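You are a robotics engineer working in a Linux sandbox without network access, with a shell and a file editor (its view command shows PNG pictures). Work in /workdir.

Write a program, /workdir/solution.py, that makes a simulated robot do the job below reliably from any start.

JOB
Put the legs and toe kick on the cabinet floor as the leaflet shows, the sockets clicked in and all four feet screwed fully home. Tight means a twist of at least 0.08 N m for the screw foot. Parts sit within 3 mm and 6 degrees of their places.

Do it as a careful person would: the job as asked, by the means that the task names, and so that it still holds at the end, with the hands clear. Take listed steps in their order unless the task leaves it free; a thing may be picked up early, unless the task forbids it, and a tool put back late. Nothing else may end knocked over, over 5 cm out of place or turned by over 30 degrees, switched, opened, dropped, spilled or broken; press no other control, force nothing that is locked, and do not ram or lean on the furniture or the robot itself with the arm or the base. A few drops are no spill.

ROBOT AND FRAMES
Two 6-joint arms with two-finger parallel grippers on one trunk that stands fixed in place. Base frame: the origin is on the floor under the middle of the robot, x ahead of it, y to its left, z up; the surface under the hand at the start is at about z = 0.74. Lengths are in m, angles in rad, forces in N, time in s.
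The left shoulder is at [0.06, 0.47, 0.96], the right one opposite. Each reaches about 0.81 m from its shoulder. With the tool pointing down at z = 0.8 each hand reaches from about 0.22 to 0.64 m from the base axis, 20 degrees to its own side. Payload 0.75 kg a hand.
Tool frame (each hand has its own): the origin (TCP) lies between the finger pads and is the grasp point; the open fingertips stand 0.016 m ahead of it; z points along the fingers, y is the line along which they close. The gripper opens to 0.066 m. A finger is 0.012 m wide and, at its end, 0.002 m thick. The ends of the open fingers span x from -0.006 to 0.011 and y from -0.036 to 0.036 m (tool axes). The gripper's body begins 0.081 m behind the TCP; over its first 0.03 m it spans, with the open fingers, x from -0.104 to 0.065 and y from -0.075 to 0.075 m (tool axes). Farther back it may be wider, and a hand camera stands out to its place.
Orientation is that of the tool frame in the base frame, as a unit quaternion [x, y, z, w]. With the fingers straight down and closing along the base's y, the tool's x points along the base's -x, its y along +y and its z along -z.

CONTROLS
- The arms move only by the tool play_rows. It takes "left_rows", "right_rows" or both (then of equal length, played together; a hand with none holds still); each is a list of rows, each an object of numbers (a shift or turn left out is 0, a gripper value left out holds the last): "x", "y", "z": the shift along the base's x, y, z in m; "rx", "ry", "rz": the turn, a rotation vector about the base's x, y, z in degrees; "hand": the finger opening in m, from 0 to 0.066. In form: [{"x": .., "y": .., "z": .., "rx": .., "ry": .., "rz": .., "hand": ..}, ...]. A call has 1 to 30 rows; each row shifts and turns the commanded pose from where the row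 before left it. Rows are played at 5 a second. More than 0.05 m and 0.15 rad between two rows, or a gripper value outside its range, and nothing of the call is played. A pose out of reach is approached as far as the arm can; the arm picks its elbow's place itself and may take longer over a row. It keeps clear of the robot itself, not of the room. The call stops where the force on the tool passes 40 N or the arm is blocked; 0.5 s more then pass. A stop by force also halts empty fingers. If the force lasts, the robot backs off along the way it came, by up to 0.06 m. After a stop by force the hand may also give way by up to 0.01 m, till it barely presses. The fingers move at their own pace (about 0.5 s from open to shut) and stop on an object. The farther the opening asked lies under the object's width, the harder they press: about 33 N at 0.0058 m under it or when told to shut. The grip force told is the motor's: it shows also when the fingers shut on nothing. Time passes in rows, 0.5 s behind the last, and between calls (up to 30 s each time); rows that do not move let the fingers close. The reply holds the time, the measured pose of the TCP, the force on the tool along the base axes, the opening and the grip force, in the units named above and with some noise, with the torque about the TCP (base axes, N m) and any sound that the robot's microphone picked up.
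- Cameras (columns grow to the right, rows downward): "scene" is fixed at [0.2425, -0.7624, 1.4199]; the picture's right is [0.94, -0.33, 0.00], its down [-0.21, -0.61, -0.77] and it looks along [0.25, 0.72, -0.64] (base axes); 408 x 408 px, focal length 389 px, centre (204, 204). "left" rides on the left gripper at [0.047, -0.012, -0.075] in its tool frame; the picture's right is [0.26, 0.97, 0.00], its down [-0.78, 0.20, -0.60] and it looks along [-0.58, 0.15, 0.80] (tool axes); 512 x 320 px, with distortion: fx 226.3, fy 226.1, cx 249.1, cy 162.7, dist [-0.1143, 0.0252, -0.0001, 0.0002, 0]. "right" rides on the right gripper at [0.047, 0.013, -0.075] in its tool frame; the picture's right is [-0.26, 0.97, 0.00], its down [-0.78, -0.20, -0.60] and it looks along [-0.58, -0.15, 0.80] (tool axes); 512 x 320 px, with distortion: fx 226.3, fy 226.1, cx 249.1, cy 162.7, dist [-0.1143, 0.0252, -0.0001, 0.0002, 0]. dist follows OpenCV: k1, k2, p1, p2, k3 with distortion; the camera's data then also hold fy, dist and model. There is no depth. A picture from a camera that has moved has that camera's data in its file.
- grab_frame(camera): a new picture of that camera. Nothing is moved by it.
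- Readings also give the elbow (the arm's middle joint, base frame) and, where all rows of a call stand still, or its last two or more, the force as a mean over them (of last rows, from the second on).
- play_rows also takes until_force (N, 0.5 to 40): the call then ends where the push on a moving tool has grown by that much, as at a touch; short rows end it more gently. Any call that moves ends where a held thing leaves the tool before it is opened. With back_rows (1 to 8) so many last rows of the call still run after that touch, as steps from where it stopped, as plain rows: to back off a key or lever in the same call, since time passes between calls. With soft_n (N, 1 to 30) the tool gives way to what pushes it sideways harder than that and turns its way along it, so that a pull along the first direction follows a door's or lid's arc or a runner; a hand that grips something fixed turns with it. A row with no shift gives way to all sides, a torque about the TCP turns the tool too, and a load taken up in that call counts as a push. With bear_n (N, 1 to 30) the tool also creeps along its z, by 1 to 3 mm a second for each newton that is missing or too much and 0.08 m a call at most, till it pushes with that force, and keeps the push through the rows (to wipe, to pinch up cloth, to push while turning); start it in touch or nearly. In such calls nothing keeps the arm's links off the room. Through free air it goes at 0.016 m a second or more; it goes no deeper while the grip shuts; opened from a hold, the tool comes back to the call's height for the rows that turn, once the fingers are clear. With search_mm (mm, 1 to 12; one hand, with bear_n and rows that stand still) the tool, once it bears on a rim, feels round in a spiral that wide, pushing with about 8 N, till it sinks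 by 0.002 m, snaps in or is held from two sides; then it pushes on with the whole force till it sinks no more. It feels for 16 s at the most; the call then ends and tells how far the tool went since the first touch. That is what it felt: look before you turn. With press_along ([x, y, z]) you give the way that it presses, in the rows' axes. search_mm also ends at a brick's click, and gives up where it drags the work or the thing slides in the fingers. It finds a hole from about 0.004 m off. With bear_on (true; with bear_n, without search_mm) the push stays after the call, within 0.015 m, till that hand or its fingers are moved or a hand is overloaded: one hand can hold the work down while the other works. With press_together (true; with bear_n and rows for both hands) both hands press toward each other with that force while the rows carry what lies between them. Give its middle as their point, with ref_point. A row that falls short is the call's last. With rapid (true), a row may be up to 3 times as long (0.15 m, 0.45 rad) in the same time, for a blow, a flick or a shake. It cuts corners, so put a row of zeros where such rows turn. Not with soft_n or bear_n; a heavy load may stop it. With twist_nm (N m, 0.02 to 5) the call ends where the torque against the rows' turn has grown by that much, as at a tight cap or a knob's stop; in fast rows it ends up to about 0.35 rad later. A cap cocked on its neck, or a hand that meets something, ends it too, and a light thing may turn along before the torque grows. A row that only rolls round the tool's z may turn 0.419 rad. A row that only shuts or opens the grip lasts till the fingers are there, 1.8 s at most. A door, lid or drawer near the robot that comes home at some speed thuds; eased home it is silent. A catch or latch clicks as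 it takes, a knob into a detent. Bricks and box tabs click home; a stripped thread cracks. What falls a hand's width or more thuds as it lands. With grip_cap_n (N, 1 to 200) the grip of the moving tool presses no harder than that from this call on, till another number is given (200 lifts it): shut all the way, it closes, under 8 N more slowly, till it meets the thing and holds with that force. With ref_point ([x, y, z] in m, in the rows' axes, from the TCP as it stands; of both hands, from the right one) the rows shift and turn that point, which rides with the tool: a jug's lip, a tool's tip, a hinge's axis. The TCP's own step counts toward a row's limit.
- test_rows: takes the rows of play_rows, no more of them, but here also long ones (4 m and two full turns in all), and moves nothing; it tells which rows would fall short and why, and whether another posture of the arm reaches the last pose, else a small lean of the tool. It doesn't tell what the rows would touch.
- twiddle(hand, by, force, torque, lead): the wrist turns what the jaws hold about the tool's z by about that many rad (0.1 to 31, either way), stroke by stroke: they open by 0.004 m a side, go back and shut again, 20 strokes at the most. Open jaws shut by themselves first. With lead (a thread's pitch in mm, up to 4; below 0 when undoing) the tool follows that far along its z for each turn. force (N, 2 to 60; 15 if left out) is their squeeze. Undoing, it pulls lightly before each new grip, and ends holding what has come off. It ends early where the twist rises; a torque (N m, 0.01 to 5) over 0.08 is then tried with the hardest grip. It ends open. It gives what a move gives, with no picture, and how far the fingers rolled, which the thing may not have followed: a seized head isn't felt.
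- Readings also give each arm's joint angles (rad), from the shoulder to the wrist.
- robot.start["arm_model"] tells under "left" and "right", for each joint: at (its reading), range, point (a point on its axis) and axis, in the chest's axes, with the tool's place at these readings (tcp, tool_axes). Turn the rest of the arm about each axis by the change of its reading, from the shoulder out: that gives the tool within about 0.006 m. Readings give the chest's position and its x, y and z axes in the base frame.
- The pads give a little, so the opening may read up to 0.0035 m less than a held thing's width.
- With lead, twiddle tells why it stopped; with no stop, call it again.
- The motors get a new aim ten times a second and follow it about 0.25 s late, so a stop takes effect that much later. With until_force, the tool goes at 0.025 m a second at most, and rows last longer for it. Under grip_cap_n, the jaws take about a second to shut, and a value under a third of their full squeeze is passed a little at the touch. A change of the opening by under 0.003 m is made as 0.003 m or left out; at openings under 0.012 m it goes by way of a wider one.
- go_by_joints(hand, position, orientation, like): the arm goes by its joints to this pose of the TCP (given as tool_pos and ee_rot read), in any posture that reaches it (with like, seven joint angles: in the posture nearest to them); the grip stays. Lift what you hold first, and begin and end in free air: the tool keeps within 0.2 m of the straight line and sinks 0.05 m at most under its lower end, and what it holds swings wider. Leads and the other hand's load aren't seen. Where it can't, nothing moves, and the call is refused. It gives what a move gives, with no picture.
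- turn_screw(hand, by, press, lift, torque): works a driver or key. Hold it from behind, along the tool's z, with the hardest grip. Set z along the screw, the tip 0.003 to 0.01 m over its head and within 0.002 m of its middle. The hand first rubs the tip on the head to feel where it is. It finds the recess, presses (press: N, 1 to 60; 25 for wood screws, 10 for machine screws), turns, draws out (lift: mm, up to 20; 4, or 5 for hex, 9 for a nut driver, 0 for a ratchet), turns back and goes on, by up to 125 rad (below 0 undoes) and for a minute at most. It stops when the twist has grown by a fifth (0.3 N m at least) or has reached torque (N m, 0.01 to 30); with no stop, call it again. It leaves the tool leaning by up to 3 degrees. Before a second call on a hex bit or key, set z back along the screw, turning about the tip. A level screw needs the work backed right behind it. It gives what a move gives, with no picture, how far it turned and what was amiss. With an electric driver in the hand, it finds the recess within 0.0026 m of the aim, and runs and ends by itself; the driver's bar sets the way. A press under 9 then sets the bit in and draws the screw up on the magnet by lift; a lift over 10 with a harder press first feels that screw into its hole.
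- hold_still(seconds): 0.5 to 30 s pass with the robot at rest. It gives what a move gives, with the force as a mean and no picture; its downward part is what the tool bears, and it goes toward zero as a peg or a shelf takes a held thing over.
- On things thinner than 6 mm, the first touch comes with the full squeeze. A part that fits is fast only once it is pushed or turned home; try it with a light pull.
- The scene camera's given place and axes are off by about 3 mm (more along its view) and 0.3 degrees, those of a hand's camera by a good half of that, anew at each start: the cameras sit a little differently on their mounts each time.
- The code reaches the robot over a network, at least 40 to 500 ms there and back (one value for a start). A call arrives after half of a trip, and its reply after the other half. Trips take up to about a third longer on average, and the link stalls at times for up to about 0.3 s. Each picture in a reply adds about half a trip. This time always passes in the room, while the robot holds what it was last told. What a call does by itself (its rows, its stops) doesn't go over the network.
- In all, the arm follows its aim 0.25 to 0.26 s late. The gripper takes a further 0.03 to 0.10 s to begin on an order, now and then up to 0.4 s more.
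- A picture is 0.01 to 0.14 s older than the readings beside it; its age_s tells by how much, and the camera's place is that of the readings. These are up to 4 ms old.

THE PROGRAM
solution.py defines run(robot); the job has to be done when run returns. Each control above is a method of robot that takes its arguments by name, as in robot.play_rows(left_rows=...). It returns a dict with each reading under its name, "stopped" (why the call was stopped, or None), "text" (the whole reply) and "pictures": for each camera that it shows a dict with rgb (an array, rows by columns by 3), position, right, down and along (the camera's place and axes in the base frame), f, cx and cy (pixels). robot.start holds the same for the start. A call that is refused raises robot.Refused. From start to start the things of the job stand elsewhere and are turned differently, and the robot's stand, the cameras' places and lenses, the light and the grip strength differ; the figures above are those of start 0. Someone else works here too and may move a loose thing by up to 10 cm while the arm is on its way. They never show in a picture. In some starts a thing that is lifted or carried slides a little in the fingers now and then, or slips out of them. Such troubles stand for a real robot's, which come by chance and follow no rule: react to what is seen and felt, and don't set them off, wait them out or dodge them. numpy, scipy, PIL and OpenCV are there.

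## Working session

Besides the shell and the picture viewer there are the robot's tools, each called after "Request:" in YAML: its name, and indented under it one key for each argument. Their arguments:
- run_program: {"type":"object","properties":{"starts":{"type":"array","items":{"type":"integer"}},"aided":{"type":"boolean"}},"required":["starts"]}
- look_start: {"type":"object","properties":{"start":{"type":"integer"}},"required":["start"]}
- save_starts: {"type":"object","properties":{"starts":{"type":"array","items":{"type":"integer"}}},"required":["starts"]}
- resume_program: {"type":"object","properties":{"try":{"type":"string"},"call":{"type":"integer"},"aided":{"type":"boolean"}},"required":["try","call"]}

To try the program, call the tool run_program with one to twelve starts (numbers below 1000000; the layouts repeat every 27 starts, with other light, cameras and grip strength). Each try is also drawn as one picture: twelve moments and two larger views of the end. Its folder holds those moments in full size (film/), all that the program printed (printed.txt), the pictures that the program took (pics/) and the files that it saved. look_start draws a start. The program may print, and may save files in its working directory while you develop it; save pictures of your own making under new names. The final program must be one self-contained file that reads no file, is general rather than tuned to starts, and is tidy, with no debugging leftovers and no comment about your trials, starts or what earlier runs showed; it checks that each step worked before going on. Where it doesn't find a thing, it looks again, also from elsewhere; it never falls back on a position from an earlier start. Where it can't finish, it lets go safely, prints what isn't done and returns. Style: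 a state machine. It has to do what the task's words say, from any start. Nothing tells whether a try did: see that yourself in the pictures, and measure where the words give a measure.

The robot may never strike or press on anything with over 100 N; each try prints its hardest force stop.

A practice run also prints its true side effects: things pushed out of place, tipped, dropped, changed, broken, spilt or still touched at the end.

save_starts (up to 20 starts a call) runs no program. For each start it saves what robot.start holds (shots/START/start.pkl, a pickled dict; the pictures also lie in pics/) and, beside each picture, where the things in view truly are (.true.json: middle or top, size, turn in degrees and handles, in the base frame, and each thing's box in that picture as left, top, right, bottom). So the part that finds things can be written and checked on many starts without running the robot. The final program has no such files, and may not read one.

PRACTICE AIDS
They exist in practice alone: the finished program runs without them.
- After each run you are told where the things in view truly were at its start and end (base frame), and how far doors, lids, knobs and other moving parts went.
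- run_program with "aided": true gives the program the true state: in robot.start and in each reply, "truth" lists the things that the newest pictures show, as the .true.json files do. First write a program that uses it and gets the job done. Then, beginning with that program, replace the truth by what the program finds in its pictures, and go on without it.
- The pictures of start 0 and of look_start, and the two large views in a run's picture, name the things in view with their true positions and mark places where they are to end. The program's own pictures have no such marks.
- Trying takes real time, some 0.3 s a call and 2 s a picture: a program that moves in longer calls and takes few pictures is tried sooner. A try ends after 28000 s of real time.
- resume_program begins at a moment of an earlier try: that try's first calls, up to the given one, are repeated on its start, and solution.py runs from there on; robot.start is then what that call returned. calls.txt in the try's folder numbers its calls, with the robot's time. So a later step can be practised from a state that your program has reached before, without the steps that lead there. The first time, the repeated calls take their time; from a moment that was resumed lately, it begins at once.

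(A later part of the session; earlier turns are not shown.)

```bash
cd /workdir && cat src/40_arm*
```

```text
# ---------------------------------------------------------------- arms

UPPER_ARM, ELBOW_SET = np.hypot(0.05955, 0.3), np.arctan2(0.05955, 0.3)
FOREARM, WRIST_TO_TCP = 0.3, 0.1997
JOINT_LOW = np.array([-2.9, -1.2, 0.42, -2.9, -1.7, -2.95])
JOINT_HIGH = np.array([2.9, 1.19, 2.9, 2.9, 2.1, 2.95])
# With the elbow straighter than this, the joints' friction reads as a force that stops the arm.
ELBOW_AT_WORK, ELBOW_ON_THE_WAY = 0.68, 0.8
STIFFNESS = np.array([32, 200, 170, 7.8, 28, 7.8])
RELUCTANCE = np.array([0.05, 0.1, 0.04, 0.03, 0.03, 0.01])
QUIVER = 0.001 * UP    # a row that shifts this little makes the arm take up small turns in full
OPEN = 0.066
# How far the true arm may differ from its readings: joint zeros, bending under its own weight,
# link lengths, lean and place of the shoulder, place and aim of the camera.
ERROR_SPREAD = np.repeat([0.02, 0.05, 0.02, 0.01, 0.003, 0.006, 0.006, 0.002, 0.005], [3, 3, 2, 2, 2, 2, 3, 3, 3])


def weight_on(q):
    """Measures of the gravity torque on the second to fifth joint."""
    upper, fore = q[1] + ELBOW_SET, q[1] + q[2]
    hand = np.cos(q[4]) * np.sin(fore) + np.sin(q[4]) * np.cos(q[3]) * np.cos(fore)
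    elbow = 1.27 * FOREARM * np.sin(fore) + 0.054 * hand
    return np.array([2.05 * UPPER_ARM * np.sin(upper) + elbow, elbow,
                     -np.sin(q[3]) * np.sin(q[4]) * np.sin(fore),
                     np.cos(q[4]) * np.cos(q[3]) * np.sin(fore) + np.sin(q[4]) * np.cos(fore)])


def sag(q):
    """How far the joints hang beyond their aim."""
    return np.array([0, 0.005 + 0.026 * weight_on(q)[0], 0.006, 0, 0, 0])


def stiction(q):
    """How far the aim must lead a joint before it moves."""
    return np.array([0.003, 0.008 + 0.014 * weight_on(q)[0], 0.006, 0.003, 0.003, 0.004])


class Chain:
    """Kinematics of one arm, from its joint readings to its tool, with a set of errors."""

    def __init__(self, side, errors=0 * ERROR_SPREAD):
        self.errors = errors
        self.shoulder = Pose(errors[14:17] + [0.06, 0.47 * side, 0.96], matrix_of([*errors[12:14], 0]))
        self.upper, self.fore = UPPER_ARM + errors[10], FOREARM + errors[11]

    def bend(self, q):
        return self.errors[:6] + np.r_[0, self.errors[6:10] * (weight_on(q) - [0.6, 0.35, 0, 0]), 0]

    def pose(self, q):
        q = q + self.bend(q)
        upper, fore = (rot_z(q[0]) @ rot_y(q[1] + angle) for angle in (ELBOW_SET, q[2]))
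        hand = fore @ rot_z(q[3]) @ rot_y(q[4]) @ rot_z(q[5])
        return self.shoulder @ Pose((self.upper * upper + self.fore * fore + WRIST_TO_TCP * hand)[:, 2], hand)

    def solve(self, pose):
        """Joint readings for a tool pose, elbow up; a stretched arm if it is too far."""
        pose = self.shoulder.inverse @ pose
        wrist = pose @ [0, 0, -WRIST_TO_TCP]
        cosine = (wrist @ wrist - self.upper ** 2 - self.fore ** 2) / (2 * self.upper * self.fore)
        elbow = np.arccos(np.clip(cosine, -1, 1))
        upper = (np.arctan2(length(wrist[:2]), wrist[2])
                 - np.arctan2(self.fore * np.sin(elbow), self.upper + self.fore * np.cos(elbow)))
        swing = np.arctan2(wrist[1], wrist[0])
        hand = (rot_z(swing) @ rot_y(upper + elbow)).T @ pose.R
        q = np.array([swing, upper - ELBOW_SET, elbow + ELBOW_SET, np.arctan2(hand[1, 2], hand[0, 2]),
                      np.arccos(np.clip(hand[2, 2], -1, 1)), np.arctan2(hand[2, 1], -hand[2, 0])])
        return q - self.bend(q - self.bend(q))

    def joints(self, pose, elbow=0.0):
        """As solve, but None where the arm cannot take that pose with its elbow bent so far."""
        q = self.solve(pose)
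        return q if np.all((q > JOINT_LOW) & (q < JOINT_HIGH)) and q[2] > elbow else None

    def slopes(self, q, tip=Pose([0, 0, 0])):
        """How a frame on the tool shifts and turns with each joint."""
        here = self.pose(q) @ tip
        return np.array([here.way_to(self.pose(q + 1e-4 * d) @ tip) / 1e-4 for d in np.eye(6)]).T


def camera_pose(picture):
    axes = np.array([picture["right"], picture["down"], picture["along"]], float).T
    return Pose(picture["position"], Rotation.from_matrix(axes).as_matrix())


class Arm:
    """One arm: its readings, and moves that allow for the sag and friction of its joints."""

    def __init__(self, robot, name):
        self.robot, self.name = robot, name
        self.side = 1 if name == "left" else -1
        self.ideal = self.chain = Chain(self.side)
        self.heard, self.mat = "", None
        self.carried = None  # a Thing whose pose is in the tool frame
        self.note(robot.start)
        self.mount = self.ideal.pose(self.q).inverse @ camera_pose(robot.start["pictures"][name])
        self.aim, self.lead = self.q - sag(self.q), np.zeros(6)

    def note(self, reply):
        self.q = self.ideal.solve(Pose(reply[self.name + "_tool_pos"],
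                                       Rotation.from_quat(reply[self.name + "_ee_rot"]).as_matrix()))
        self.opening = reply[self.name + "_opening"]
        self.force = np.array(reply.get(self.name + "_mean force", reply[self.name + "_contact_force"]))
        self.heard += " ".join(line for line in reply["text"].split("\n") if "heard" in line)

    @property
    def pose(self):
        return self.chain.pose(self.q)

    def camera_on(self, chain):
        """The camera's pose in the tool frame."""
        return self.mount.nudged(chain.errors[17:])

    def stance(self, place, tilt=0.0):
        """Tool pose at a place, fingers down but tilted away from the shoulder."""
        away = place - self.chain.shoulder.p
        return Pose(place, rot_z(np.arctan2(away[1], away[0])) @ rot_y(-tilt) @ DOWN)

    def viewpoint(self, target, height, tilt, spin, lean=0):
        """A tool pose at a height from which the camera sees a spot of the table past the fingers.

        The angles are in degrees and mirrored for the right arm; the tilt grows until the arm reaches.
        """
        target = np.array([*target[:2], TABLE])
        for angle in np.radians(np.arange(tilt, 70, 5)):
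            R = self.stance(target, angle).R @ rot_x(np.radians(lean * self.side)) @ rot_z(np.radians(-spin * self.side))
            eye, sight = R @ self.mount.p, R @ self.mount.R @ [0, -0.3, 1]
            pose = Pose(target - eye - sight * (TABLE - height - eye[2]) / sight[2], R)
            if self.chain.joints(pose, ELBOW_ON_THE_WAY) is not None:
                return pose
        return None

    def engage(self):
        """Command a known pose, which all later rows count from."""
        self.aim, self.lead = self.q - sag(self.q), np.zeros(6)
        pose = self.ideal.pose(self.aim)
        self.note(self.robot.go_by_joints(hand=self.name, position=pose.p.tolist(),
                                          orientation=Rotation.from_matrix(pose.R).as_quat().tolist()))

    def play(self, aims, hand=None, rest=0, **options):
        """Command these joint aims one after another; returns why that was stopped, if it was."""
        steps, last = [], self.aim
        for aim in aims:
            way = self.ideal.pose(last).way_to(self.ideal.pose(aim))
            turn = 0.13 if abs(aim - last)[:5].any() else 0.3
            count = 1 + int(max(length(way[:3]) / 0.04, length(way[3:]) / turn, abs(aim - last).max() / turn))
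            steps += list(np.linspace(last, aim, count + 1)[1:])
            last = aim
        if rest:
            steps += [self.ideal.solve(self.ideal.pose(last).shifted(QUIVER))] + [last] * rest
        for first in range(0, len(steps), 30):
            rows = []
            for aim in steps[first:first + 30]:
                way = self.ideal.pose(self.aim).way_to(self.ideal.pose(aim))
                rows.append(dict(zip(("x", "y", "z", "rx", "ry", "rz"), np.r_[way[:3], np.degrees(way[3:])].tolist())))
                self.lead = np.clip(self.lead + aim + sag(aim) - self.aim - sag(self.aim), -stiction(aim), stiction(aim))
                self.aim = aim
            if hand is not None:
                rows[0]["hand"] = float(hand)
            reply = self.robot.play_rows(**{self.name + "_rows": rows}, **options)
            self.note(reply)
            if reply["stopped"]:
                self.aim, self.lead = self.q.copy(), np.zeros(6)
            if self.carried and self.opening < self.carried.shape.grip_width - 0.006:
                lost, self.carried = self.carried, None
                raise Trouble(f"the {lost.shape.name} slipped out of the {self.name} hand")
            if reply["stopped"]:
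                return reply["stopped"]
        return None

    def follow(self, path, **options):
        """Bring the joints themselves along a path, by aims that lead them."""
        aims, last, aim, lead = [], self.q, self.aim, self.lead
        for q in path:
            moves = abs(q - last) > 0.0015
            needed = np.where(moves, np.sign(q - last) * stiction(q), lead)
            aim = aim + (q - last) * moves + 0.85 * (needed - lead) - (sag(q) - sag(last))
            aims.append(aim)
            last, lead = np.where(moves, q, last), needed
        stopped = self.play(aims, **options)
        if not stopped:
            self.lead = lead
        return stopped

    def line(self, start, goal, step=0.02):
        """Joint path for a straight way of the tool, or None if part of it is out of reach."""
        way = start.way_to(goal)
        count = 1 + int(max(length(way[:3]) / step, length(way[3:]) / 0.12))
        path = [self.chain.joints(start.nudged(way * (i + 1) / count)) for i in range(count)]
        return None if any(q is None for q in path) else path

    def move(self, goal, step=0.02, **options):
        path = self.line(self.pose, goal, step)
        if path is None:
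            raise Trouble(f"the {self.name} arm does not reach a pose")
        return self.follow(path, **options)

    def settle(self, goal, tip=(0, 0, 0), within=0.0012, tries=4):
        """Correct until a tip on the tool is where the goal puts it; returns the miss.

        The joints do not take small steps well, so a slight lean is accepted to spare them.
        """
        tip = Pose(tip)
        weights = np.array([1, 1, 0.4] + [0.04 + 0.4 * length(tip.p[:2])] * 3)
        for left in range(tries, -1, -1):
            miss = weights * (self.pose @ tip).way_to(goal @ tip)
            if length(miss) < within or not left:
                return length(miss)
            slopes = weights[:, None] * self.chain.slopes(self.q, tip)
            step = np.linalg.solve(slopes.T @ slopes + np.diag(RELUCTANCE ** 2), slopes.T @ miss)
            self.follow([self.q + step], rest=1)

    def lower(self, goal, tip, stride=0.005):
        """Steer a tip straight down, step by step, until it is held up; returns the height that is left."""
        def height():
            return (self.pose @ tip - goal @ tip)[2]

        while (before := height()) > 0.0015:
            step = min(stride, before + 0.001)
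            R = self.pose.nudged(0.3 * self.pose.way_to(goal)).R
            if self.move(Pose(goal @ tip + (before - step) * UP - R @ tip, R), step=0.003, rest=1):
                break
            if before - height() < 0.25 * step:
                break
        return height()

    def set_fingers(self, opening):
        self.play([], hand=opening, rest=3)

    def press(self, force):
        """Press straight down with about this force, from where the tool is; 0 eases off."""
        give = -self.chain.slopes(self.q)[2] / STIFFNESS
        lead = np.sign(give * force) * stiction(self.q) * (abs(give) > 2e-4)
        return self.play([self.q - sag(self.q) + give * force + lead], rest=2)

    def roll(self, angle, **options):
        """Turn the last joint alone to this reading."""
        return self.play([np.r_[self.aim[:5], angle]], **options)
```

```bash
cd /workdir && cat src/50_vision* src/55_finders*
```

```text
# ---------------------------------------------------------------- seeing

MAT_SPOTS = lattice(np.arange(0.27, 0.75, 0.012), np.arange(-0.56, 0.56, 0.012), [TABLE])
FREE_TWISTS = np.eye(6)
LEVEL_TWISTS = FREE_TWISTS[[0, 1, 5]]


def ramp(value, low, high):
    return np.clip((value - low) / (high - low), 0, 1)


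def sample(image, pixels):
    """Values of an image between its pixels; NaN outside of it."""
    where = np.clip(pixels, -9, 9999).astype(np.float32).reshape(-1, 1, 2)
    parts = [cv2.remap(image, where[i:i + 30000], None, cv2.INTER_LINEAR, borderValue=(np.nan,) * 4)
             for i in range(0, len(where), 30000)]
    return np.concatenate(parts or [np.zeros(0)]).reshape(pixels.shape[:-1] + image.shape[2:])


class View:
    """A hand camera's picture, its colours taken relative to those of the table's mat."""

    def __init__(self, arm, picture):
        self.arm = arm
        self.q = arm.ideal.solve(camera_pose(picture) @ arm.mount.inverse)
        self.focal = np.array([picture["f"], picture["fy"]])
        self.centre = np.array([picture["cx"], picture["cy"]]) - 0.5
        self.distortion = picture["dist"][:2]
        self.colour = cv2.GaussianBlur(picture["rgb"].astype(np.float32), (0, 0), 0.7)
        self.update()
        self.fingers = np.zeros(self.colour.shape[:2], np.uint8)
        for piece in fingers(arm.opening):
            self.paint(self.fingers, self.tool @ piece.skin)
        self.colour /= self.mat_colour()

    def update(self):
        self.tool = self.arm.chain.pose(self.q)
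        self.pose = self.tool @ self.arm.camera_on(self.arm.chain)

    def mat_colour(self):
        """The mat is the least red of the bright things on the table; its hue is steady for a camera."""
        spots = sample(self.hiding(self.colour), self.pixels(MAT_SPOTS)) + 0.01
        spots = spots[~np.isnan(spots[:, 0])]
        if self.arm.mat is None:
            spots = spots[spots[:, 1] > 0.35 * np.percentile(spots[:, 1], 85)]
            redness = spots[:, 0] / spots[:, 1]
            self.arm.mat = np.median(spots[redness < np.percentile(redness, 8) + 0.05], 0)
        spots = spots / self.arm.mat
        spots = spots[(abs(spots / spots[:, 1:2] - 1).max(1) < 0.04) & (spots[:, 1] > 0.6)]
        return self.arm.mat * (np.median(spots, 0) if len(spots) > 15 else 1)

    def bent(self, flat):
        square = (flat ** 2).sum(-1, keepdims=True)
        return flat * (1 + self.distortion[0] * square + self.distortion[1] * square ** 2) * self.focal + self.centre

    def flat(self, points):
        local = self.pose.inverse @ points
        return local[..., :2] / np.maximum(local[..., 2:], 1e-3)

    def pixels(self, points):
        return self.bent(self.flat(points))

    def paint(self, mask, points):
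        """Fill in the convex hull of some points."""
        points = points[(points - self.pose.p) @ self.pose.R[:, 2] > 0.004]
        if len(points) > 2:
            hull = cv2.convexHull(self.flat(points).astype(np.float32))[:, 0]
            rim = np.linspace(hull, np.roll(hull, -1, 0), 12, axis=1).reshape(-1, 2)
            cv2.fillPoly(mask, [np.clip(self.bent(rim), -5000, 5000).round().astype(np.int32)], 1)

    def cover(self, thing):
        """Count a thing in the hand as one of the fingers."""
        for piece in thing.shape.pieces:
            self.paint(self.fingers, thing.pose @ piece.skin)

    def hiding(self, image, things=()):
        """The image with NaN where the fingers or these things are."""
        mask = self.fingers.copy()
        for thing in things:
            for piece in thing.shape.pieces:
                self.paint(mask, thing.pose @ piece.skin)
        image = image.astype(np.float32)
        image[cv2.dilate(mask, np.ones((7, 7), np.uint8)) > 0] = np.nan
        return image


def find_edges(view, image, points, normals, reach):
    """Search across predicted edge points for the steepest outward fall of an image.

    Returns the offsets in pixels, how sure each one is (0 to 1, NaN if hidden) and pixels per metre.
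    """
    pixels = view.pixels(points)
    direction = (view.pixels(points + 1e-4 * normals) - pixels) / 1e-4
    offsets = np.arange(-reach - 1, reach + 1.1, 0.5)
    profile = sample(image, pixels[:, None] + offsets[:, None] * unit(direction)[:, None])
    fall, offsets = profile[:, :-2] - profile[:, 2:], offsets[1:-1]
    if fall.ndim == 3:
        fall = length(fall)
    hidden = np.isnan(fall[:, len(offsets) // 2])
    peaks = (fall[:, 1:-1] >= fall[:, :-2]) & (fall[:, 1:-1] > fall[:, 2:])
    merit = np.where(peaks, fall[:, 1:-1], 0) * np.exp(-0.5 * (offsets[1:-1] / reach) ** 2)
    rows, best = np.arange(len(points)), merit.argmax(1)
    before, peak, after = (np.nan_to_num(fall[rows, best + i]) for i in range(3))
    found = offsets[best + 1] + np.clip(0.25 * (before - after) / np.minimum(before - 2 * peak + after, -1e-9), -1, 1)
    sure = ramp(peak, 0.015, 0.06) * peaks[rows, best]
    return found, np.where(hidden, np.nan, sure), np.maximum(length(direction), 1)


class Fit:
    """Moves a shape along some twists until its outline lies on the edges in the pictures.

    pose is the result, information its inverse covariance from the pictures alone, count the
    number of outline points that were found and share their part of all that were in sight.
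    """

    def __init__(self, shape, pose, views, images, twists, spread, reaches):
        self.pose, moved, prior = pose, np.zeros(len(twists)), np.diag(1 / np.square(spread))
        for reach in reaches:
            slopes, offsets, sure = self.measure(shape, views, images, reach)
            slopes, weights, step = slopes @ twists.T, sure, 0 * moved
            for width in max(reach / 4, 0.4) * np.array([3, 2, 1, 1]):
                weights = sure / (width ** 2 + (offsets - slopes @ step) ** 2)
                self.information = slopes.T @ (slopes * weights[:, None])
                step = np.linalg.solve(self.information + prior, slopes.T @ (weights * offsets) - prior @ moved)
            self.pose, moved = self.pose.nudged(step @ twists), moved + step
        self.count = sure[abs(offsets - slopes @ step) < 1].sum()
        self.share = self.count / max(len(sure), 1)

    def measure(self, shape, views, images, reach):
        found = []
        for view, image in zip(views, images):
            points, normals = shape.outline(self.pose.inverse @ view.pose.p)
            points, normals = self.pose @ points, normals @ self.pose.R.T
            offsets, sure, scale = find_edges(view, image, points, normals, reach)
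            slopes = np.c_[normals, np.cross(points - self.pose.p, normals)] * scale[:, None]
            found.append(np.c_[slopes, offsets, sure][~np.isnan(sure)])
        found = np.vstack(found)
        return found[:, :6], found[:, 6], found[:, 7]


def mean_seen(values, least=1):
    """Mean over the first axis of the values that are not NaN; NaN if there are too few."""
    seen = (~np.isnan(values)).sum(0)
    return np.where(seen >= least, np.nansum(values, 0) / np.maximum(seen, 1), np.nan)


def woodiness(colour):
    return ramp(colour[..., 0], 1.5, 1.8) * ramp(colour[..., 0] / (colour[..., 2] + 0.01), 1.15, 1.3)


def spot_floor(views):
    """Rough pose of the floor, by matching its shape to the wood seen from above."""
    cell = 0.004
    xs, ys = np.arange(0.1, 0.8, cell), np.arange(-0.5, 0.5, cell)
    spots = lattice(xs, ys, [TABLE + FLOOR_THICKNESS])
    wood = mean_seen(np.array([sample(v.hiding(woodiness(v.colour)), v.pixels(spots)) for v in views]))
    wood = np.nan_to_num(2 * wood - 1).reshape(len(xs), len(ys)).astype(np.float32)
    near = lattice(*[np.arange(-54, 55) * cell] * 2, [0])
    best = (-np.inf, None)
    for yaw in np.radians(np.arange(0, 360, 3)):
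        local = near @ rot_z(yaw)
        beyond = (abs(local) - FLOOR_HALF)[:, :2].max(1)
        pattern = np.select([length(local[:, None] - HOLES).min(1) < HOLE_RADIUS, beyond < -0.02, beyond < 0, beyond < 0.02],
                            [-1, 0.3, 1, -1]).reshape(109, 109)
        score = cv2.filter2D(wood, -1, pattern.astype(np.float32), borderType=cv2.BORDER_CONSTANT)
        if score.max() > best[0]:
            best = (score.max(), upright(*spots[score.argmax(), :2], yaw=yaw))
    return best[1]


def fit_floor(view, guess, others=(), spread=(0.01, 0.01, 0.01, 0.03, 0.03, 0.03), reaches=(12, 8, 5, 3, 2, 2)):
    """The floor's pose as it appears to one camera, which also takes up that arm's errors."""
    image = view.hiding(np.minimum(view.colour[..., 0], 3), others)
    return Fit(FLOOR, guess, [view], [image], FREE_TWISTS, spread, reaches)


def calibrate(arms, sightings, floor):
    """Give the arms the errors that best explain (view, floor fit) pairs; returns the floor's pose."""
    jitter = np.diag(np.repeat([0.0003, 0.0012], 3) ** 2)
    records = [(view, view.pose.inverse @ fit.pose,
                np.linalg.cholesky(np.linalg.inv(4 * np.linalg.inv(fit.information) + jitter)).T) for view, fit in sightings]

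    def unpack(values):
        errors = values[3:].reshape(len(arms), -1) * ERROR_SPREAD
        return floor.nudged(0.01 * values[:3] @ LEVEL_TWISTS), {a: Chain(a.side, e) for a, e in zip(arms, errors)}

    def misfit(values):
        pose, chains = unpack(values)
        misses = [weight @ pose.way_to(chains[v.arm].pose(v.q) @ v.arm.camera_on(chains[v.arm]) @ seen)
                  for v, seen, weight in records]
        return np.r_[values[3:], np.concatenate([miss / (1 + miss @ miss / 50) ** 0.25 for miss in misses])]

    start = np.concatenate([np.zeros(3)] + [arm.chain.errors / ERROR_SPREAD for arm in arms])
    floor, chains = unpack(least_squares(misfit, start, ftol=1e-4, max_nfev=8).x)
    for arm in arms:
        arm.chain = chains[arm]
    return floor


def likeness(shape, colour):
    """How much each pixel looks like that shape's material, from 0 to 1."""
    green = colour[..., 1] + 0.01
    red, blue = colour[..., 0] / green, colour[..., 2] / green
    if shape is KICK:
        return ramp(red, 1.16, 1.24) * ramp(-blue, -0.95, -0.89) * ramp(-green, -1.5, -1.3)
    if shape is FOOT:
        return ramp(blue, 1.025, 1.075) * ramp(green, 0.55, 0.7) * ramp(-green, -1.75, -1.5)
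    return ramp(-green, -0.68, -0.52)


def contrast(shape, colour):
    """An image that falls where the shape's outline is crossed outward."""
    if shape is KICK:
        return colour * [1, 1, 1.5]
    if shape is FOOT:
        return 4 * (colour @ [-0.25, -0.45, 1]) / np.sqrt(np.maximum(colour[..., 1], 0.3))
    return -colour.mean(-1)


def part_scores(shape, views, others, spots):
    """For each spot, how well the pictures show the part standing there."""
    inside = np.vstack([piece.middle + circle(8) * (piece.radius - 0.003) + z * UP for piece in shape.pieces
                        if piece.radius > 0.015 for z in np.array([-1, 1]) * (piece.half - 0.002)])
    widest = max(shape.pieces, key=lambda piece: piece.radius)
    levels = widest.middle + np.linspace(-0.8, 0.8, 3)[:, None] * widest.half * UP
    images = [view.hiding(likeness(shape, view.colour), others) for view in views]
    middle = mean_seen(np.array([sample(image, view.pixels(spots + widest.middle)) for view, image in zip(views, images)]))
    likely, scores, weights = spots[middle > 0.4], [], []
    for view, image in zip(views, images):
        aside = unit(np.cross(UP, likely - view.pose.p))[:, None] * (widest.radius + 0.005)
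        outside = np.concatenate([levels + aside, levels - aside], 1)
        within, beyond = (sample(image, view.pixels(likely[:, None] + probes)).T for probes in (inside, outside))
        scores.append(mean_seen(within, len(inside) * 0.6) ** 2 - 0.7 * mean_seen(beyond, 2))
        weights.append(1 / length(likely - view.pose.p) ** 2)
    result = np.zeros(len(spots))
    weights = np.where(np.isnan(scores), 0, weights)
    result[middle > 0.4] = np.nansum(weights * scores, 0) / (weights.sum(0) + 1)
    return result


def fit_part(shape, guess, views, others=(), spread=(0.005, 0.005, 0.001), reaches=(5, 3, 2)):
    images = [view.hiding(contrast(shape, view.colour), others) for view in views]
    return Fit(shape, guess, views, images, FREE_TWISTS[:3], spread, reaches)


def spot_parts(shape, views, others, spots, count):
    """Up to count parts of one kind that stand at any of these spots."""
    scores, found = part_scores(shape, views, others, spots), []
    while len(found) < count and scores.max() > 0.45:
        best = spots[scores.argmax()]
        fit = fit_part(shape, Pose(best), views, others)
        if fit.share > 0.38:
            found.append(Thing(shape, fit.pose))
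        scores[length(spots - best) < 0.035] = 0
    return found


def fit_kick(guess, views, others=(), twists=LEVEL_TWISTS, spread=(0.01, 0.01, 0.05), reaches=(8, 5, 3, 2, 2)):
    images = [view.hiding(contrast(KICK, view.colour), others) for view in views]
    return Fit(KICK, guess, views, images, twists, spread, reaches)


def fit_held_kick(views, tool, guess, others):
    """The carried toe kick, which may have swung between the pads."""
    fits = [fit_kick(tool @ Pose([0, 0, 0], rot_y(swing)) @ tool.inverse @ guess, views, others, FREE_TWISTS,
                     (0.004, 0.004, 0.004, 0.03, 0.03, 0.02)) for swing in (0, 0.08, -0.08, 0.16, -0.16)]
    return max(fits, key=lambda fit: fit.count)


def spot_kick(views, others=()):
    """Rough pose of the standing toe kick: a thin brown wall, with white rings on one side."""
    cell = 0.004
    xs, ys = np.arange(0.2, 0.8, cell), np.arange(-0.62, 0.62, cell)
    spots = lattice(xs, ys, [TABLE])
    brown = []
    for view in views:
        image = view.hiding(likeness(KICK, view.colour), others)
        brown.append(np.min([sample(image, view.pixels(spots + z * UP)) for z in (0.03, 0.078)], 0))
    brown = np.nan_to_num(mean_seen(np.array(brown)) ** 2).reshape(len(xs), len(ys)).astype(np.float32)
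    near = lattice(*[np.arange(-45, 46) * cell] * 2, [0])
    best = (-np.inf, None)
    for yaw in np.radians(np.arange(0, 180, 2)):
        beyond = (abs(near @ rot_z(yaw)) - KICK.pieces[0].half)[:, :2].max(1)
        pattern = np.select([beyond < 0, beyond < 0.016], [1, -0.2]).reshape(91, 91) / (beyond < 0).sum()
        score = cv2.filter2D(brown, -1, pattern.astype(np.float32), borderType=cv2.BORDER_CONSTANT)
        if score.max() > best[0]:
            best = (score.max(), upright(*spots[score.argmax()], yaw=yaw))
    rims = np.vstack([[x, RING_OFFSET, RING_HIGH] + 0.0195 * circle(16) for x in HOLES[:2, 0]])

    def whiteness(pose):
        colours = np.vstack([sample(view.hiding(view.colour, others), view.pixels(pose @ rims)) for view in views])
        return np.nansum(ramp(colours[:, 2], 1.2, 1.6))

    fits = [fit_kick(best[1] @ Pose([0, 0, 0], rot_z(turn)), views, others) for turn in (0, np.pi)]
    fit = max(fits, key=lambda fit: whiteness(fit.pose))
    return fit.pose if fit.share > 0.5 and whiteness(fit.pose) > 10 else None


def fit_carried(view, carried):
    """Where a part sits between the pads, in the tool frame; it may have slid or turned there."""
    x, y, z = view.tool.R.T
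    image = view.hiding(contrast(carried.shape, view.colour))
    best = None
    for slide, turn in product((0, 0.006, 0.012, -0.006), (0, 0.15, -0.15, 0.3, -0.3)):
        guess = view.tool @ Pose([0, 0, slide], rot_y(turn)) @ carried.pose
        twists = np.array([[*axis, 0, 0, 0] for axis in (x, y, z)]
                          + [[*np.cross(axis, guess.p - view.tool.p), *axis] for axis in (x, y)])
        fit = Fit(carried.shape, guess, [view], [image], twists, (0.002, 0.001, 0.002, 0.01, 0.03), (10, 6, 4, 2, 2))
        if best is None or fit.share > best.share + 0.05:
            best = fit
        if best.share > 0.75:
            break
    return view.tool.inverse @ best.pose if best.share > 0.35 else None
```

```bash
cd /workdir && cat src/60_plan*
```

```text
# ---------------------------------------------------------------- planning

HOVER = 0.055          # how far the hand stands back from a grasp to look at it
EASY_REACH = 0.555     # from the shoulder, for work with the fingers straight down
LEAST_GAP = 0.006
KICK_OPENING = 0.036
TURNS = np.radians(np.arange(0, 360, 15))


class Scene:
    """What is known to be where."""

    def __init__(self):
        self.floor = self.kick = self.rack = None
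        self.loose = []
        self.placed = set()   # (part, hole) that are in their place
        self.fast = set()     # of those, the ones known to be clicked in, seated or tight
        self.kick_hung = False

    def seat(self, part, hole):
        """Where a part sits over a hole, in the floor's frame."""
        home = THREAD_LENGTH if part is FOOT and (part, hole) in self.fast else 0
        return Pose(HOLES[hole] + (SEAT_HEIGHT[part] - home) * UP)

    def mounted(self, part, hole):
        return Thing(part, self.floor.pose @ self.seat(part, hole))

    def built(self, but_hole=None):
        """All that is on the floor already."""
        things = [self.mounted(*key) for key in sorted(self.placed, key=lambda key: (key[0].name, key[1]))
                  if key[1] != but_hole]
        return things + [Thing(KICK, self.floor.pose @ KICK_SEAT)] * self.kick_hung

    def movable(self, but=None):
        return [thing for thing in self.loose + [self.kick] if thing is not None and thing is not but]

    def things(self, but=None, but_hole=None):
        return [self.floor] + self.built(but_hole) + self.movable(but)

    def open_holes(self, part):
        return [hole for hole in range(4) if (part, hole) not in self.fast]


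def gap(points, things):
    """The least distance from these points to the table and the things."""
    points = points.reshape(-1, 3)
    least, points = points[:, 2].min() - TABLE, points[points[:, 2] < TABLE + 0.17]
    for thing in things:
        near = points[length(points[:, :2] - thing.pose.p[:2]) < thing.shape.radius + 0.04]
        least = min(least, thing.distance(near).min(initial=0.04))
    return least


def backed(tool, distance=HOVER):
    return tool @ Pose([0, 0, -distance])


def reach_to(arm, points):
    return length((points - arm.chain.shoulder.p)[..., :2])


def opening_for(shape):
    return KICK_OPENING if shape is KICK else OPEN


def effort(arm, tool, opening, things, rise):
    """How awkward it is to come to a tool pose, along the fingers and from above; inf if impossible."""
    joints = [arm.chain.joints(tool, ELBOW_AT_WORK)]
    if joints[0] is None:
        return np.inf
    poses = [tool, backed(tool, HOVER / 2), backed(tool), tool.shifted(rise * UP)]
    joints += [arm.chain.joints(pose) for pose in poses[2:]]
    if any(q is None for q in joints) or min(q[4] for q in joints) < 0.25:
        return np.inf
    room = gap(np.array([pose @ hand_shape(opening).skin for pose in poses]), things)
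    if room < LEAST_GAP:
        return np.inf
    q = joints[0]
    return 5 * max(0.9 - q[2], 0) + 0.3 * abs(q[3]) + 0.1 * abs(q[5]) + 100 * max(0.018 - room, 0)


def part_grasp(part, tilt=0.0):
    """A tool pose in the part's frame, the fingers tilted from its axis about their closing line."""
    return Pose(part.grip_height * UP, rot_y(-tilt) @ DOWN)


def best_turn(arm, place, grasp, things, rise=0.02, facing=None):
    """(effort, tool pose) for the best turn of a grasp about a round part's axis.

    facing is the side on which the camera is best placed.
    """
    options = []
    for turn in TURNS:
        tool = place @ Pose([0, 0, 0], rot_z(turn)) @ grasp
        cost = effort(arm, tool, OPEN, things, rise)
        options.append((cost + (0 if facing is None else 1 - facing @ tool.R[:, 0]), tool))
    return min(options, key=lambda option: option[0])


def part_picks(arms, thing, things):
    """Ways to take a standing part, as (arm, tool pose), the steepest first."""
    for tilt in np.radians([0, 15, 25, 35, 45, 55, 62]):
        for arm in sorted(arms, key=lambda arm: reach_to(arm, thing.pose.p)):
            cost, tool = best_turn(arm, thing.pose, part_grasp(thing.shape, tilt), things)
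            if cost < np.inf:
                yield arm, tool


def resting_places(scene, things):
    """Spots on the table or the floor where a small part can stand with room around it."""
    spots = lattice(np.arange(0.27, 0.59, 0.015), np.arange(-0.51, 0.52, 0.015), [TABLE])
    local = scene.floor.pose.inverse @ spots
    beyond = (abs(local) - FLOOR_HALF)[:, :2].max(1)
    on_floor = (beyond < -0.025) & (length(local[:, None] - HOLES).min(1) > 0.05)
    spots[on_floor, 2] += FLOOR_THICKNESS
    spots = spots[on_floor | (beyond > 0.045)]
    for thing in things + [scene.rack]:
        if thing is not scene.floor:
            spots = spots[np.min([thing.distance(spots + z * UP) for z in (0.002, 0.03)], 0) > 0.045]
    return spots


def plan_rest(scene, arm, thing, grasp, taker, toward, keep_out=()):
    """Where an arm should stand a part so that the taker can grasp it from straight above."""
    things = scene.things(but=thing)
    spots = resting_places(scene, things + list(keep_out))
    spots = spots[(reach_to(taker, spots) < EASY_REACH) & (reach_to(arm, spots) < EASY_REACH + 0.2 * np.sin(
        np.arccos(abs(grasp.R[2, 2]))))]
    strain = sum(4 * abs(reach_to(a, spots) - 0.5) for a in {arm, taker})
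    for spot in spots[np.argsort(length(spots - toward) + strain)][:25]:
        cost, tool = best_turn(arm, Pose(spot), grasp, things)
        if cost < 1.5 and best_turn(taker, Pose(spot), part_grasp(thing.shape), things)[0] < 1.5:
            return tool
    return None


def plan_move(scene, arms, thing, taker=None, toward=None, keep_out=()):
    """(arm, tool pose to pick, tool pose to set down) that bring a part within the taker's easy reach."""
    for arm, pick in islice(part_picks(arms, thing, scene.things(but=thing)), 4):
        rest = plan_rest(scene, arm, thing, thing.pose.inverse @ pick, taker or arm,
                         thing.pose.p if toward is None else toward, keep_out)
        if rest is not None:
            return arm, pick, rest
    return None


def in_the_way(scene, arms, thing):
    """The loose things that keep the hands from a part, and the room that a hand needs there."""
    for arm, tool in part_picks(arms, thing, [scene.floor] + scene.built()):
        hands = [Thing(hand_shape(OPEN), pose) for pose in (tool, backed(tool))]
        points = np.array([hand.skin for hand in hands])
        room = Thing(Shape("room", [Box(points.min((0, 1)), points.max((0, 1)))]), Pose([0, 0, 0]))
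        return [other for other in scene.movable(but=thing) if gap(points, [other]) < LEAST_GAP], [room]
    return [], []


def worst_reach(arms, floor):
    return np.min([reach_to(arm, floor @ HOLES) for arm in arms], 0).max()


def floor_way(start, goal):
    """Poses of the floor on its way to a goal: first slid, then turned."""
    way = start.way_to(goal)
    slides = np.linspace(0, 1, 2 + int(length(way[:3]) / 0.01))[1:]
    turns = np.linspace(0, 1, 2 + int(length(way[3:]) / 0.05))[1:]
    return [start.nudged(way * np.repeat([a, b], 3)) for a, b in [(a, 0) for a in slides] + [(1, b) for b in turns]]


def plan_floor(scene, arms):
    """(way, things that block it) to a pose of the floor where all of its holes are in easy reach."""
    start, options = scene.floor.pose, []
    for x, y, lean, yaw in product(np.arange(0.35, 0.42, 0.01), np.arange(-0.08, 0.081, 0.01),
                                   np.radians([-10, -5, 0, 5, 10]), (-np.pi / 2, np.pi / 2)):
        goal = upright(x, y, yaw=yaw + lean)
        reach, turn = worst_reach(arms, goal), abs(wrap(goal.yaw - start.yaw))
        if reach < EASY_REACH - 0.005:
            options.append((40 * max(reach - 0.53, 0) + 2 * length(goal.p - start.p) + turn + abs(lean) + (yaw > 0), goal))
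    standing = [thing for thing in scene.movable() if thing.pose.p[2] < TABLE + 0.009] + [scene.rack]
    needed = [min(scene.floor.distance(thing.skin).min() - 0.002, 0.02) for thing in standing]
    best = (np.inf, None, None)
    for cost, goal in sorted(options, key=lambda option: option[0]):
        if cost >= best[0]:
            break
        way = floor_way(start, goal)
        blockers = [thing for thing, least in zip(standing, needed)
                    if FLOOR.distance(np.array([pose.inverse @ thing.skin for pose in way])).min() < least]
        if scene.rack not in blockers and cost + 0.6 * len(blockers) < best[0]:
            best = (cost + 0.6 * len(blockers), way, blockers)
    return best[1:]


def plan_handle(scene, arms, way):
    """(arm, hole, grasp in the floor's frame) of a socket by which the floor can be led along a way."""
    options = []
    for arm, hole, turn in product(arms, range(4), TURNS):
        if (SOCKET, hole) in scene.fast:
            grasp = scene.seat(SOCKET, hole) @ Pose([0, 0, 0], rot_z(turn)) @ part_grasp(SOCKET)
            costs = [effort(arm, scene.floor.pose @ grasp, OPEN, scene.things(but_hole=hole), 0)]
            costs += [effort(arm, pose @ grasp, OPEN, scene.movable(), 0) for pose in way[::-3]]
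            if max(costs) < np.inf:
                rolls = [arm.chain.solve(pose @ grasp)[5] for pose in [scene.floor.pose] + way]
                if abs(np.diff(rolls)).max() < 1:
                    options.append((max(costs) + 1 - unit(HOLES[hole]) @ grasp.R[:, 0], arm, hole, grasp))
    return min(options, key=lambda option: option[0])[1:] if options else None


def kick_grasp(along, tilt, flip=0.0, lean=0.0):
    """A tool pose on the board's top edge: tilted in the board's plane, leaning out of it."""
    return Pose([along, 0, KICK.height - 0.012], rot_x(lean) @ rot_y(-tilt) @ rot_z(flip) @ DOWN)


def kick_effort(arm, pose, grasp, things, rise):
    rings = Thing(Shape("rings", KICK.pieces[1:]), pose)
    tool = pose @ grasp
    body = tool @ np.vstack([piece.skin for piece in hand_shape(KICK_OPENING).pieces[4:]])
    if arm.chain.joints(tool) is None or gap(body, [Thing(KICK, pose)]) < LEAST_GAP:
        return np.inf
    return effort(arm, tool, KICK_OPENING, things + [rings], rise)


def hanging_grasps(scene, arms):
    """(effort, arm, grasp) for the balanced grasps by which the toe kick can be lowered over the legs."""
    seat, things = scene.floor.pose @ KICK_SEAT, scene.things(but=scene.kick)
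    options = [(kick_effort(arm, seat, grasp, things, 0.075) + abs(tilt), arm, grasp) for arm in arms
               for tilt, flip in product(np.radians(np.arange(-40, 41, 10)), (0, np.pi))
               for grasp in [kick_grasp(0, tilt, flip)]]
    return sorted([option for option in options if option[0] < np.inf], key=lambda option: option[0])


def plan_hanging(scene, grasps, pose):
    """The best of these (effort, arm, grasp) that also takes the toe kick from a pose."""
    things = scene.things(but=scene.kick)
    options = [(cost + kick_effort(arm, pose, grasp, things, 0.04), arm, grasp) for cost, arm, grasp in grasps]
    return min([option for option in options if option[0] < 3], key=lambda option: option[0], default=None)


def plan_kick_move(scene, arms, grasps, keep_out=()):
    """(arm, grasp, grasp once shut, resting pose, things in the way) to stand the toe kick where it can be taken by its middle."""
    kick, fixed, picks = scene.kick, [scene.floor] + scene.built(), []
    for arm, along, tilt, flip, lean in product(arms, (0, -0.03, 0.03, -0.06, 0.06, -0.14, 0.14),
                                                np.radians(np.arange(-60, 61, 10)), (0, np.pi),
                                                np.radians([0, -8, 8, -16, 16, -24, 24])):
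        grasp = kick_grasp(along, tilt, flip, lean)
        cost = kick_effort(arm, kick.pose, grasp, fixed + scene.loose, 0.03)
        if cost < np.inf:
            picks.append((cost + 12 * abs(along) + abs(tilt) + 8 * abs(lean), arm, grasp, kick_grasp(along, tilt, flip)))
    picks = sorted(picks, key=lambda pick: pick[0])[:4]
    options = []
    for x, y, yaw in product(np.arange(0.28, 0.6, 0.015), np.arange(-0.45, 0.46, 0.03), TURNS):
        pose = upright(x, y, yaw=yaw)
        ends = pose @ KICK.skin[[0, len(KICK.pieces[0].skin) - 1]]
        reach = min(reach_to(arm, pose.p) for arm in arms)
        if ends[:, 0].min() > 0.24 and ends[:, 0].max() < 0.64 and abs(ends[:, 1]).max() < 0.57 and reach < 0.66:
            options.append((3 * length(pose.p - kick.pose.p) + 0.4 * abs(wrap(yaw - kick.pose.yaw))
                            + 8 * max(reach - 0.55, 0), pose))
    best = (np.inf,)
    for cost, pose in sorted(options, key=lambda option: option[0]):
        if cost >= best[0]:
            break
        skin = pose @ KICK.skin
        if min(thing.distance(skin).min() for thing in [scene.floor, scene.rack, *keep_out]) < 0.016:
            continue
        blockers = [thing for thing in scene.loose if thing.distance(skin).min() < 0.02]
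        others = fixed + [thing for thing in scene.loose if thing not in blockers]
        cost += 1.5 * len(blockers)
        if cost >= best[0] or min(thing.distance(skin).min() for thing in fixed) < 0.016:
            continue
        setting = [(extra - picks[0][0] + kick_effort(arm, pose, held, others, 0.06), arm, grasp, held)
                   for extra, arm, grasp, held in picks]
        extra, arm, grasp, held = min(setting, key=lambda option: option[0], default=(np.inf,) * 4)
        if cost + extra < best[0]:
            cost += extra + min([more + kick_effort(taker, pose, final, others, 0.04) for more, taker, final in grasps],
                                default=0)
            if cost < best[0]:
                best = (cost, arm, grasp, held, pose, blockers)
    return best[1:] or None


def watching_posts(scene, arm):
    """Two tool poses, on the arm's own side of the floor, from which its camera sees the front legs."""
    middle, posts = scene.floor.pose @ HOLES[:2].mean(0), []
    for bearing in np.radians([65, 115]):
        away = np.array([np.cos(bearing), arm.side * np.sin(bearing), 0])
        place = middle * [1, 1, 0] + 0.25 * away + 0.98 * UP
        posts.append(Pose(place, rot_z(np.arctan2(-away[1], -away[0])) @ rot_y(-0.55) @ DOWN))
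    return posts


def route(arm, goal, body, things, margin):
    """Joint paths (up, across, down) that take the hand and its load to a goal, as low as is clear."""
    start, chain = arm.pose, arm.chain

    def raised(pose, z):
        inward = unit((chain.shoulder.p - pose.p) * [1, 1, 0])
        for pull in np.arange(0, 0.15, 0.005):
            higher = pose.shifted(max(z - pose.p[2], 0) * UP + pull * inward)
            if chain.joints(higher, ELBOW_ON_THE_WAY) is not None:
                return higher
        return pose

    def room(path):
        return gap(np.array([chain.pose(q) @ body for q in path]), things)

    def shaft(low, high):
        return [chain.solve(low.nudged(low.way_to(high) * t)) for t in np.linspace(0, 1, 2 + int(length(high.p - low.p) / 0.02))]

    best = (-np.inf, None)
    for z in np.arange(min(start.p[2], goal.p[2]), 1.07, 0.012):
        up, down = shaft(start, raised(start, z)), shaft(goal, raised(goal, z))[::-1]
        level = list(np.linspace(up[-1], down[0], 2 + int(abs(down[0] - up[-1]).max() / 0.05)))
        spare = min(room(level) - margin, room(up) - min(margin, room(up[:1]) - 0.003),
                    room(down) - min(margin, room(down[-1:]) - 0.003))
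        best = max(best, (spare, up[1:] + up[-1:] * 2 + level[1:] + level[-1:] * 2 + down[1:]), key=lambda b: b[0])
        if spare >= 0:
            break
    if best[0] < LEAST_GAP - margin:
        raise Trouble(f"the {arm.name} hand has no clear way")
    return best[1]
```

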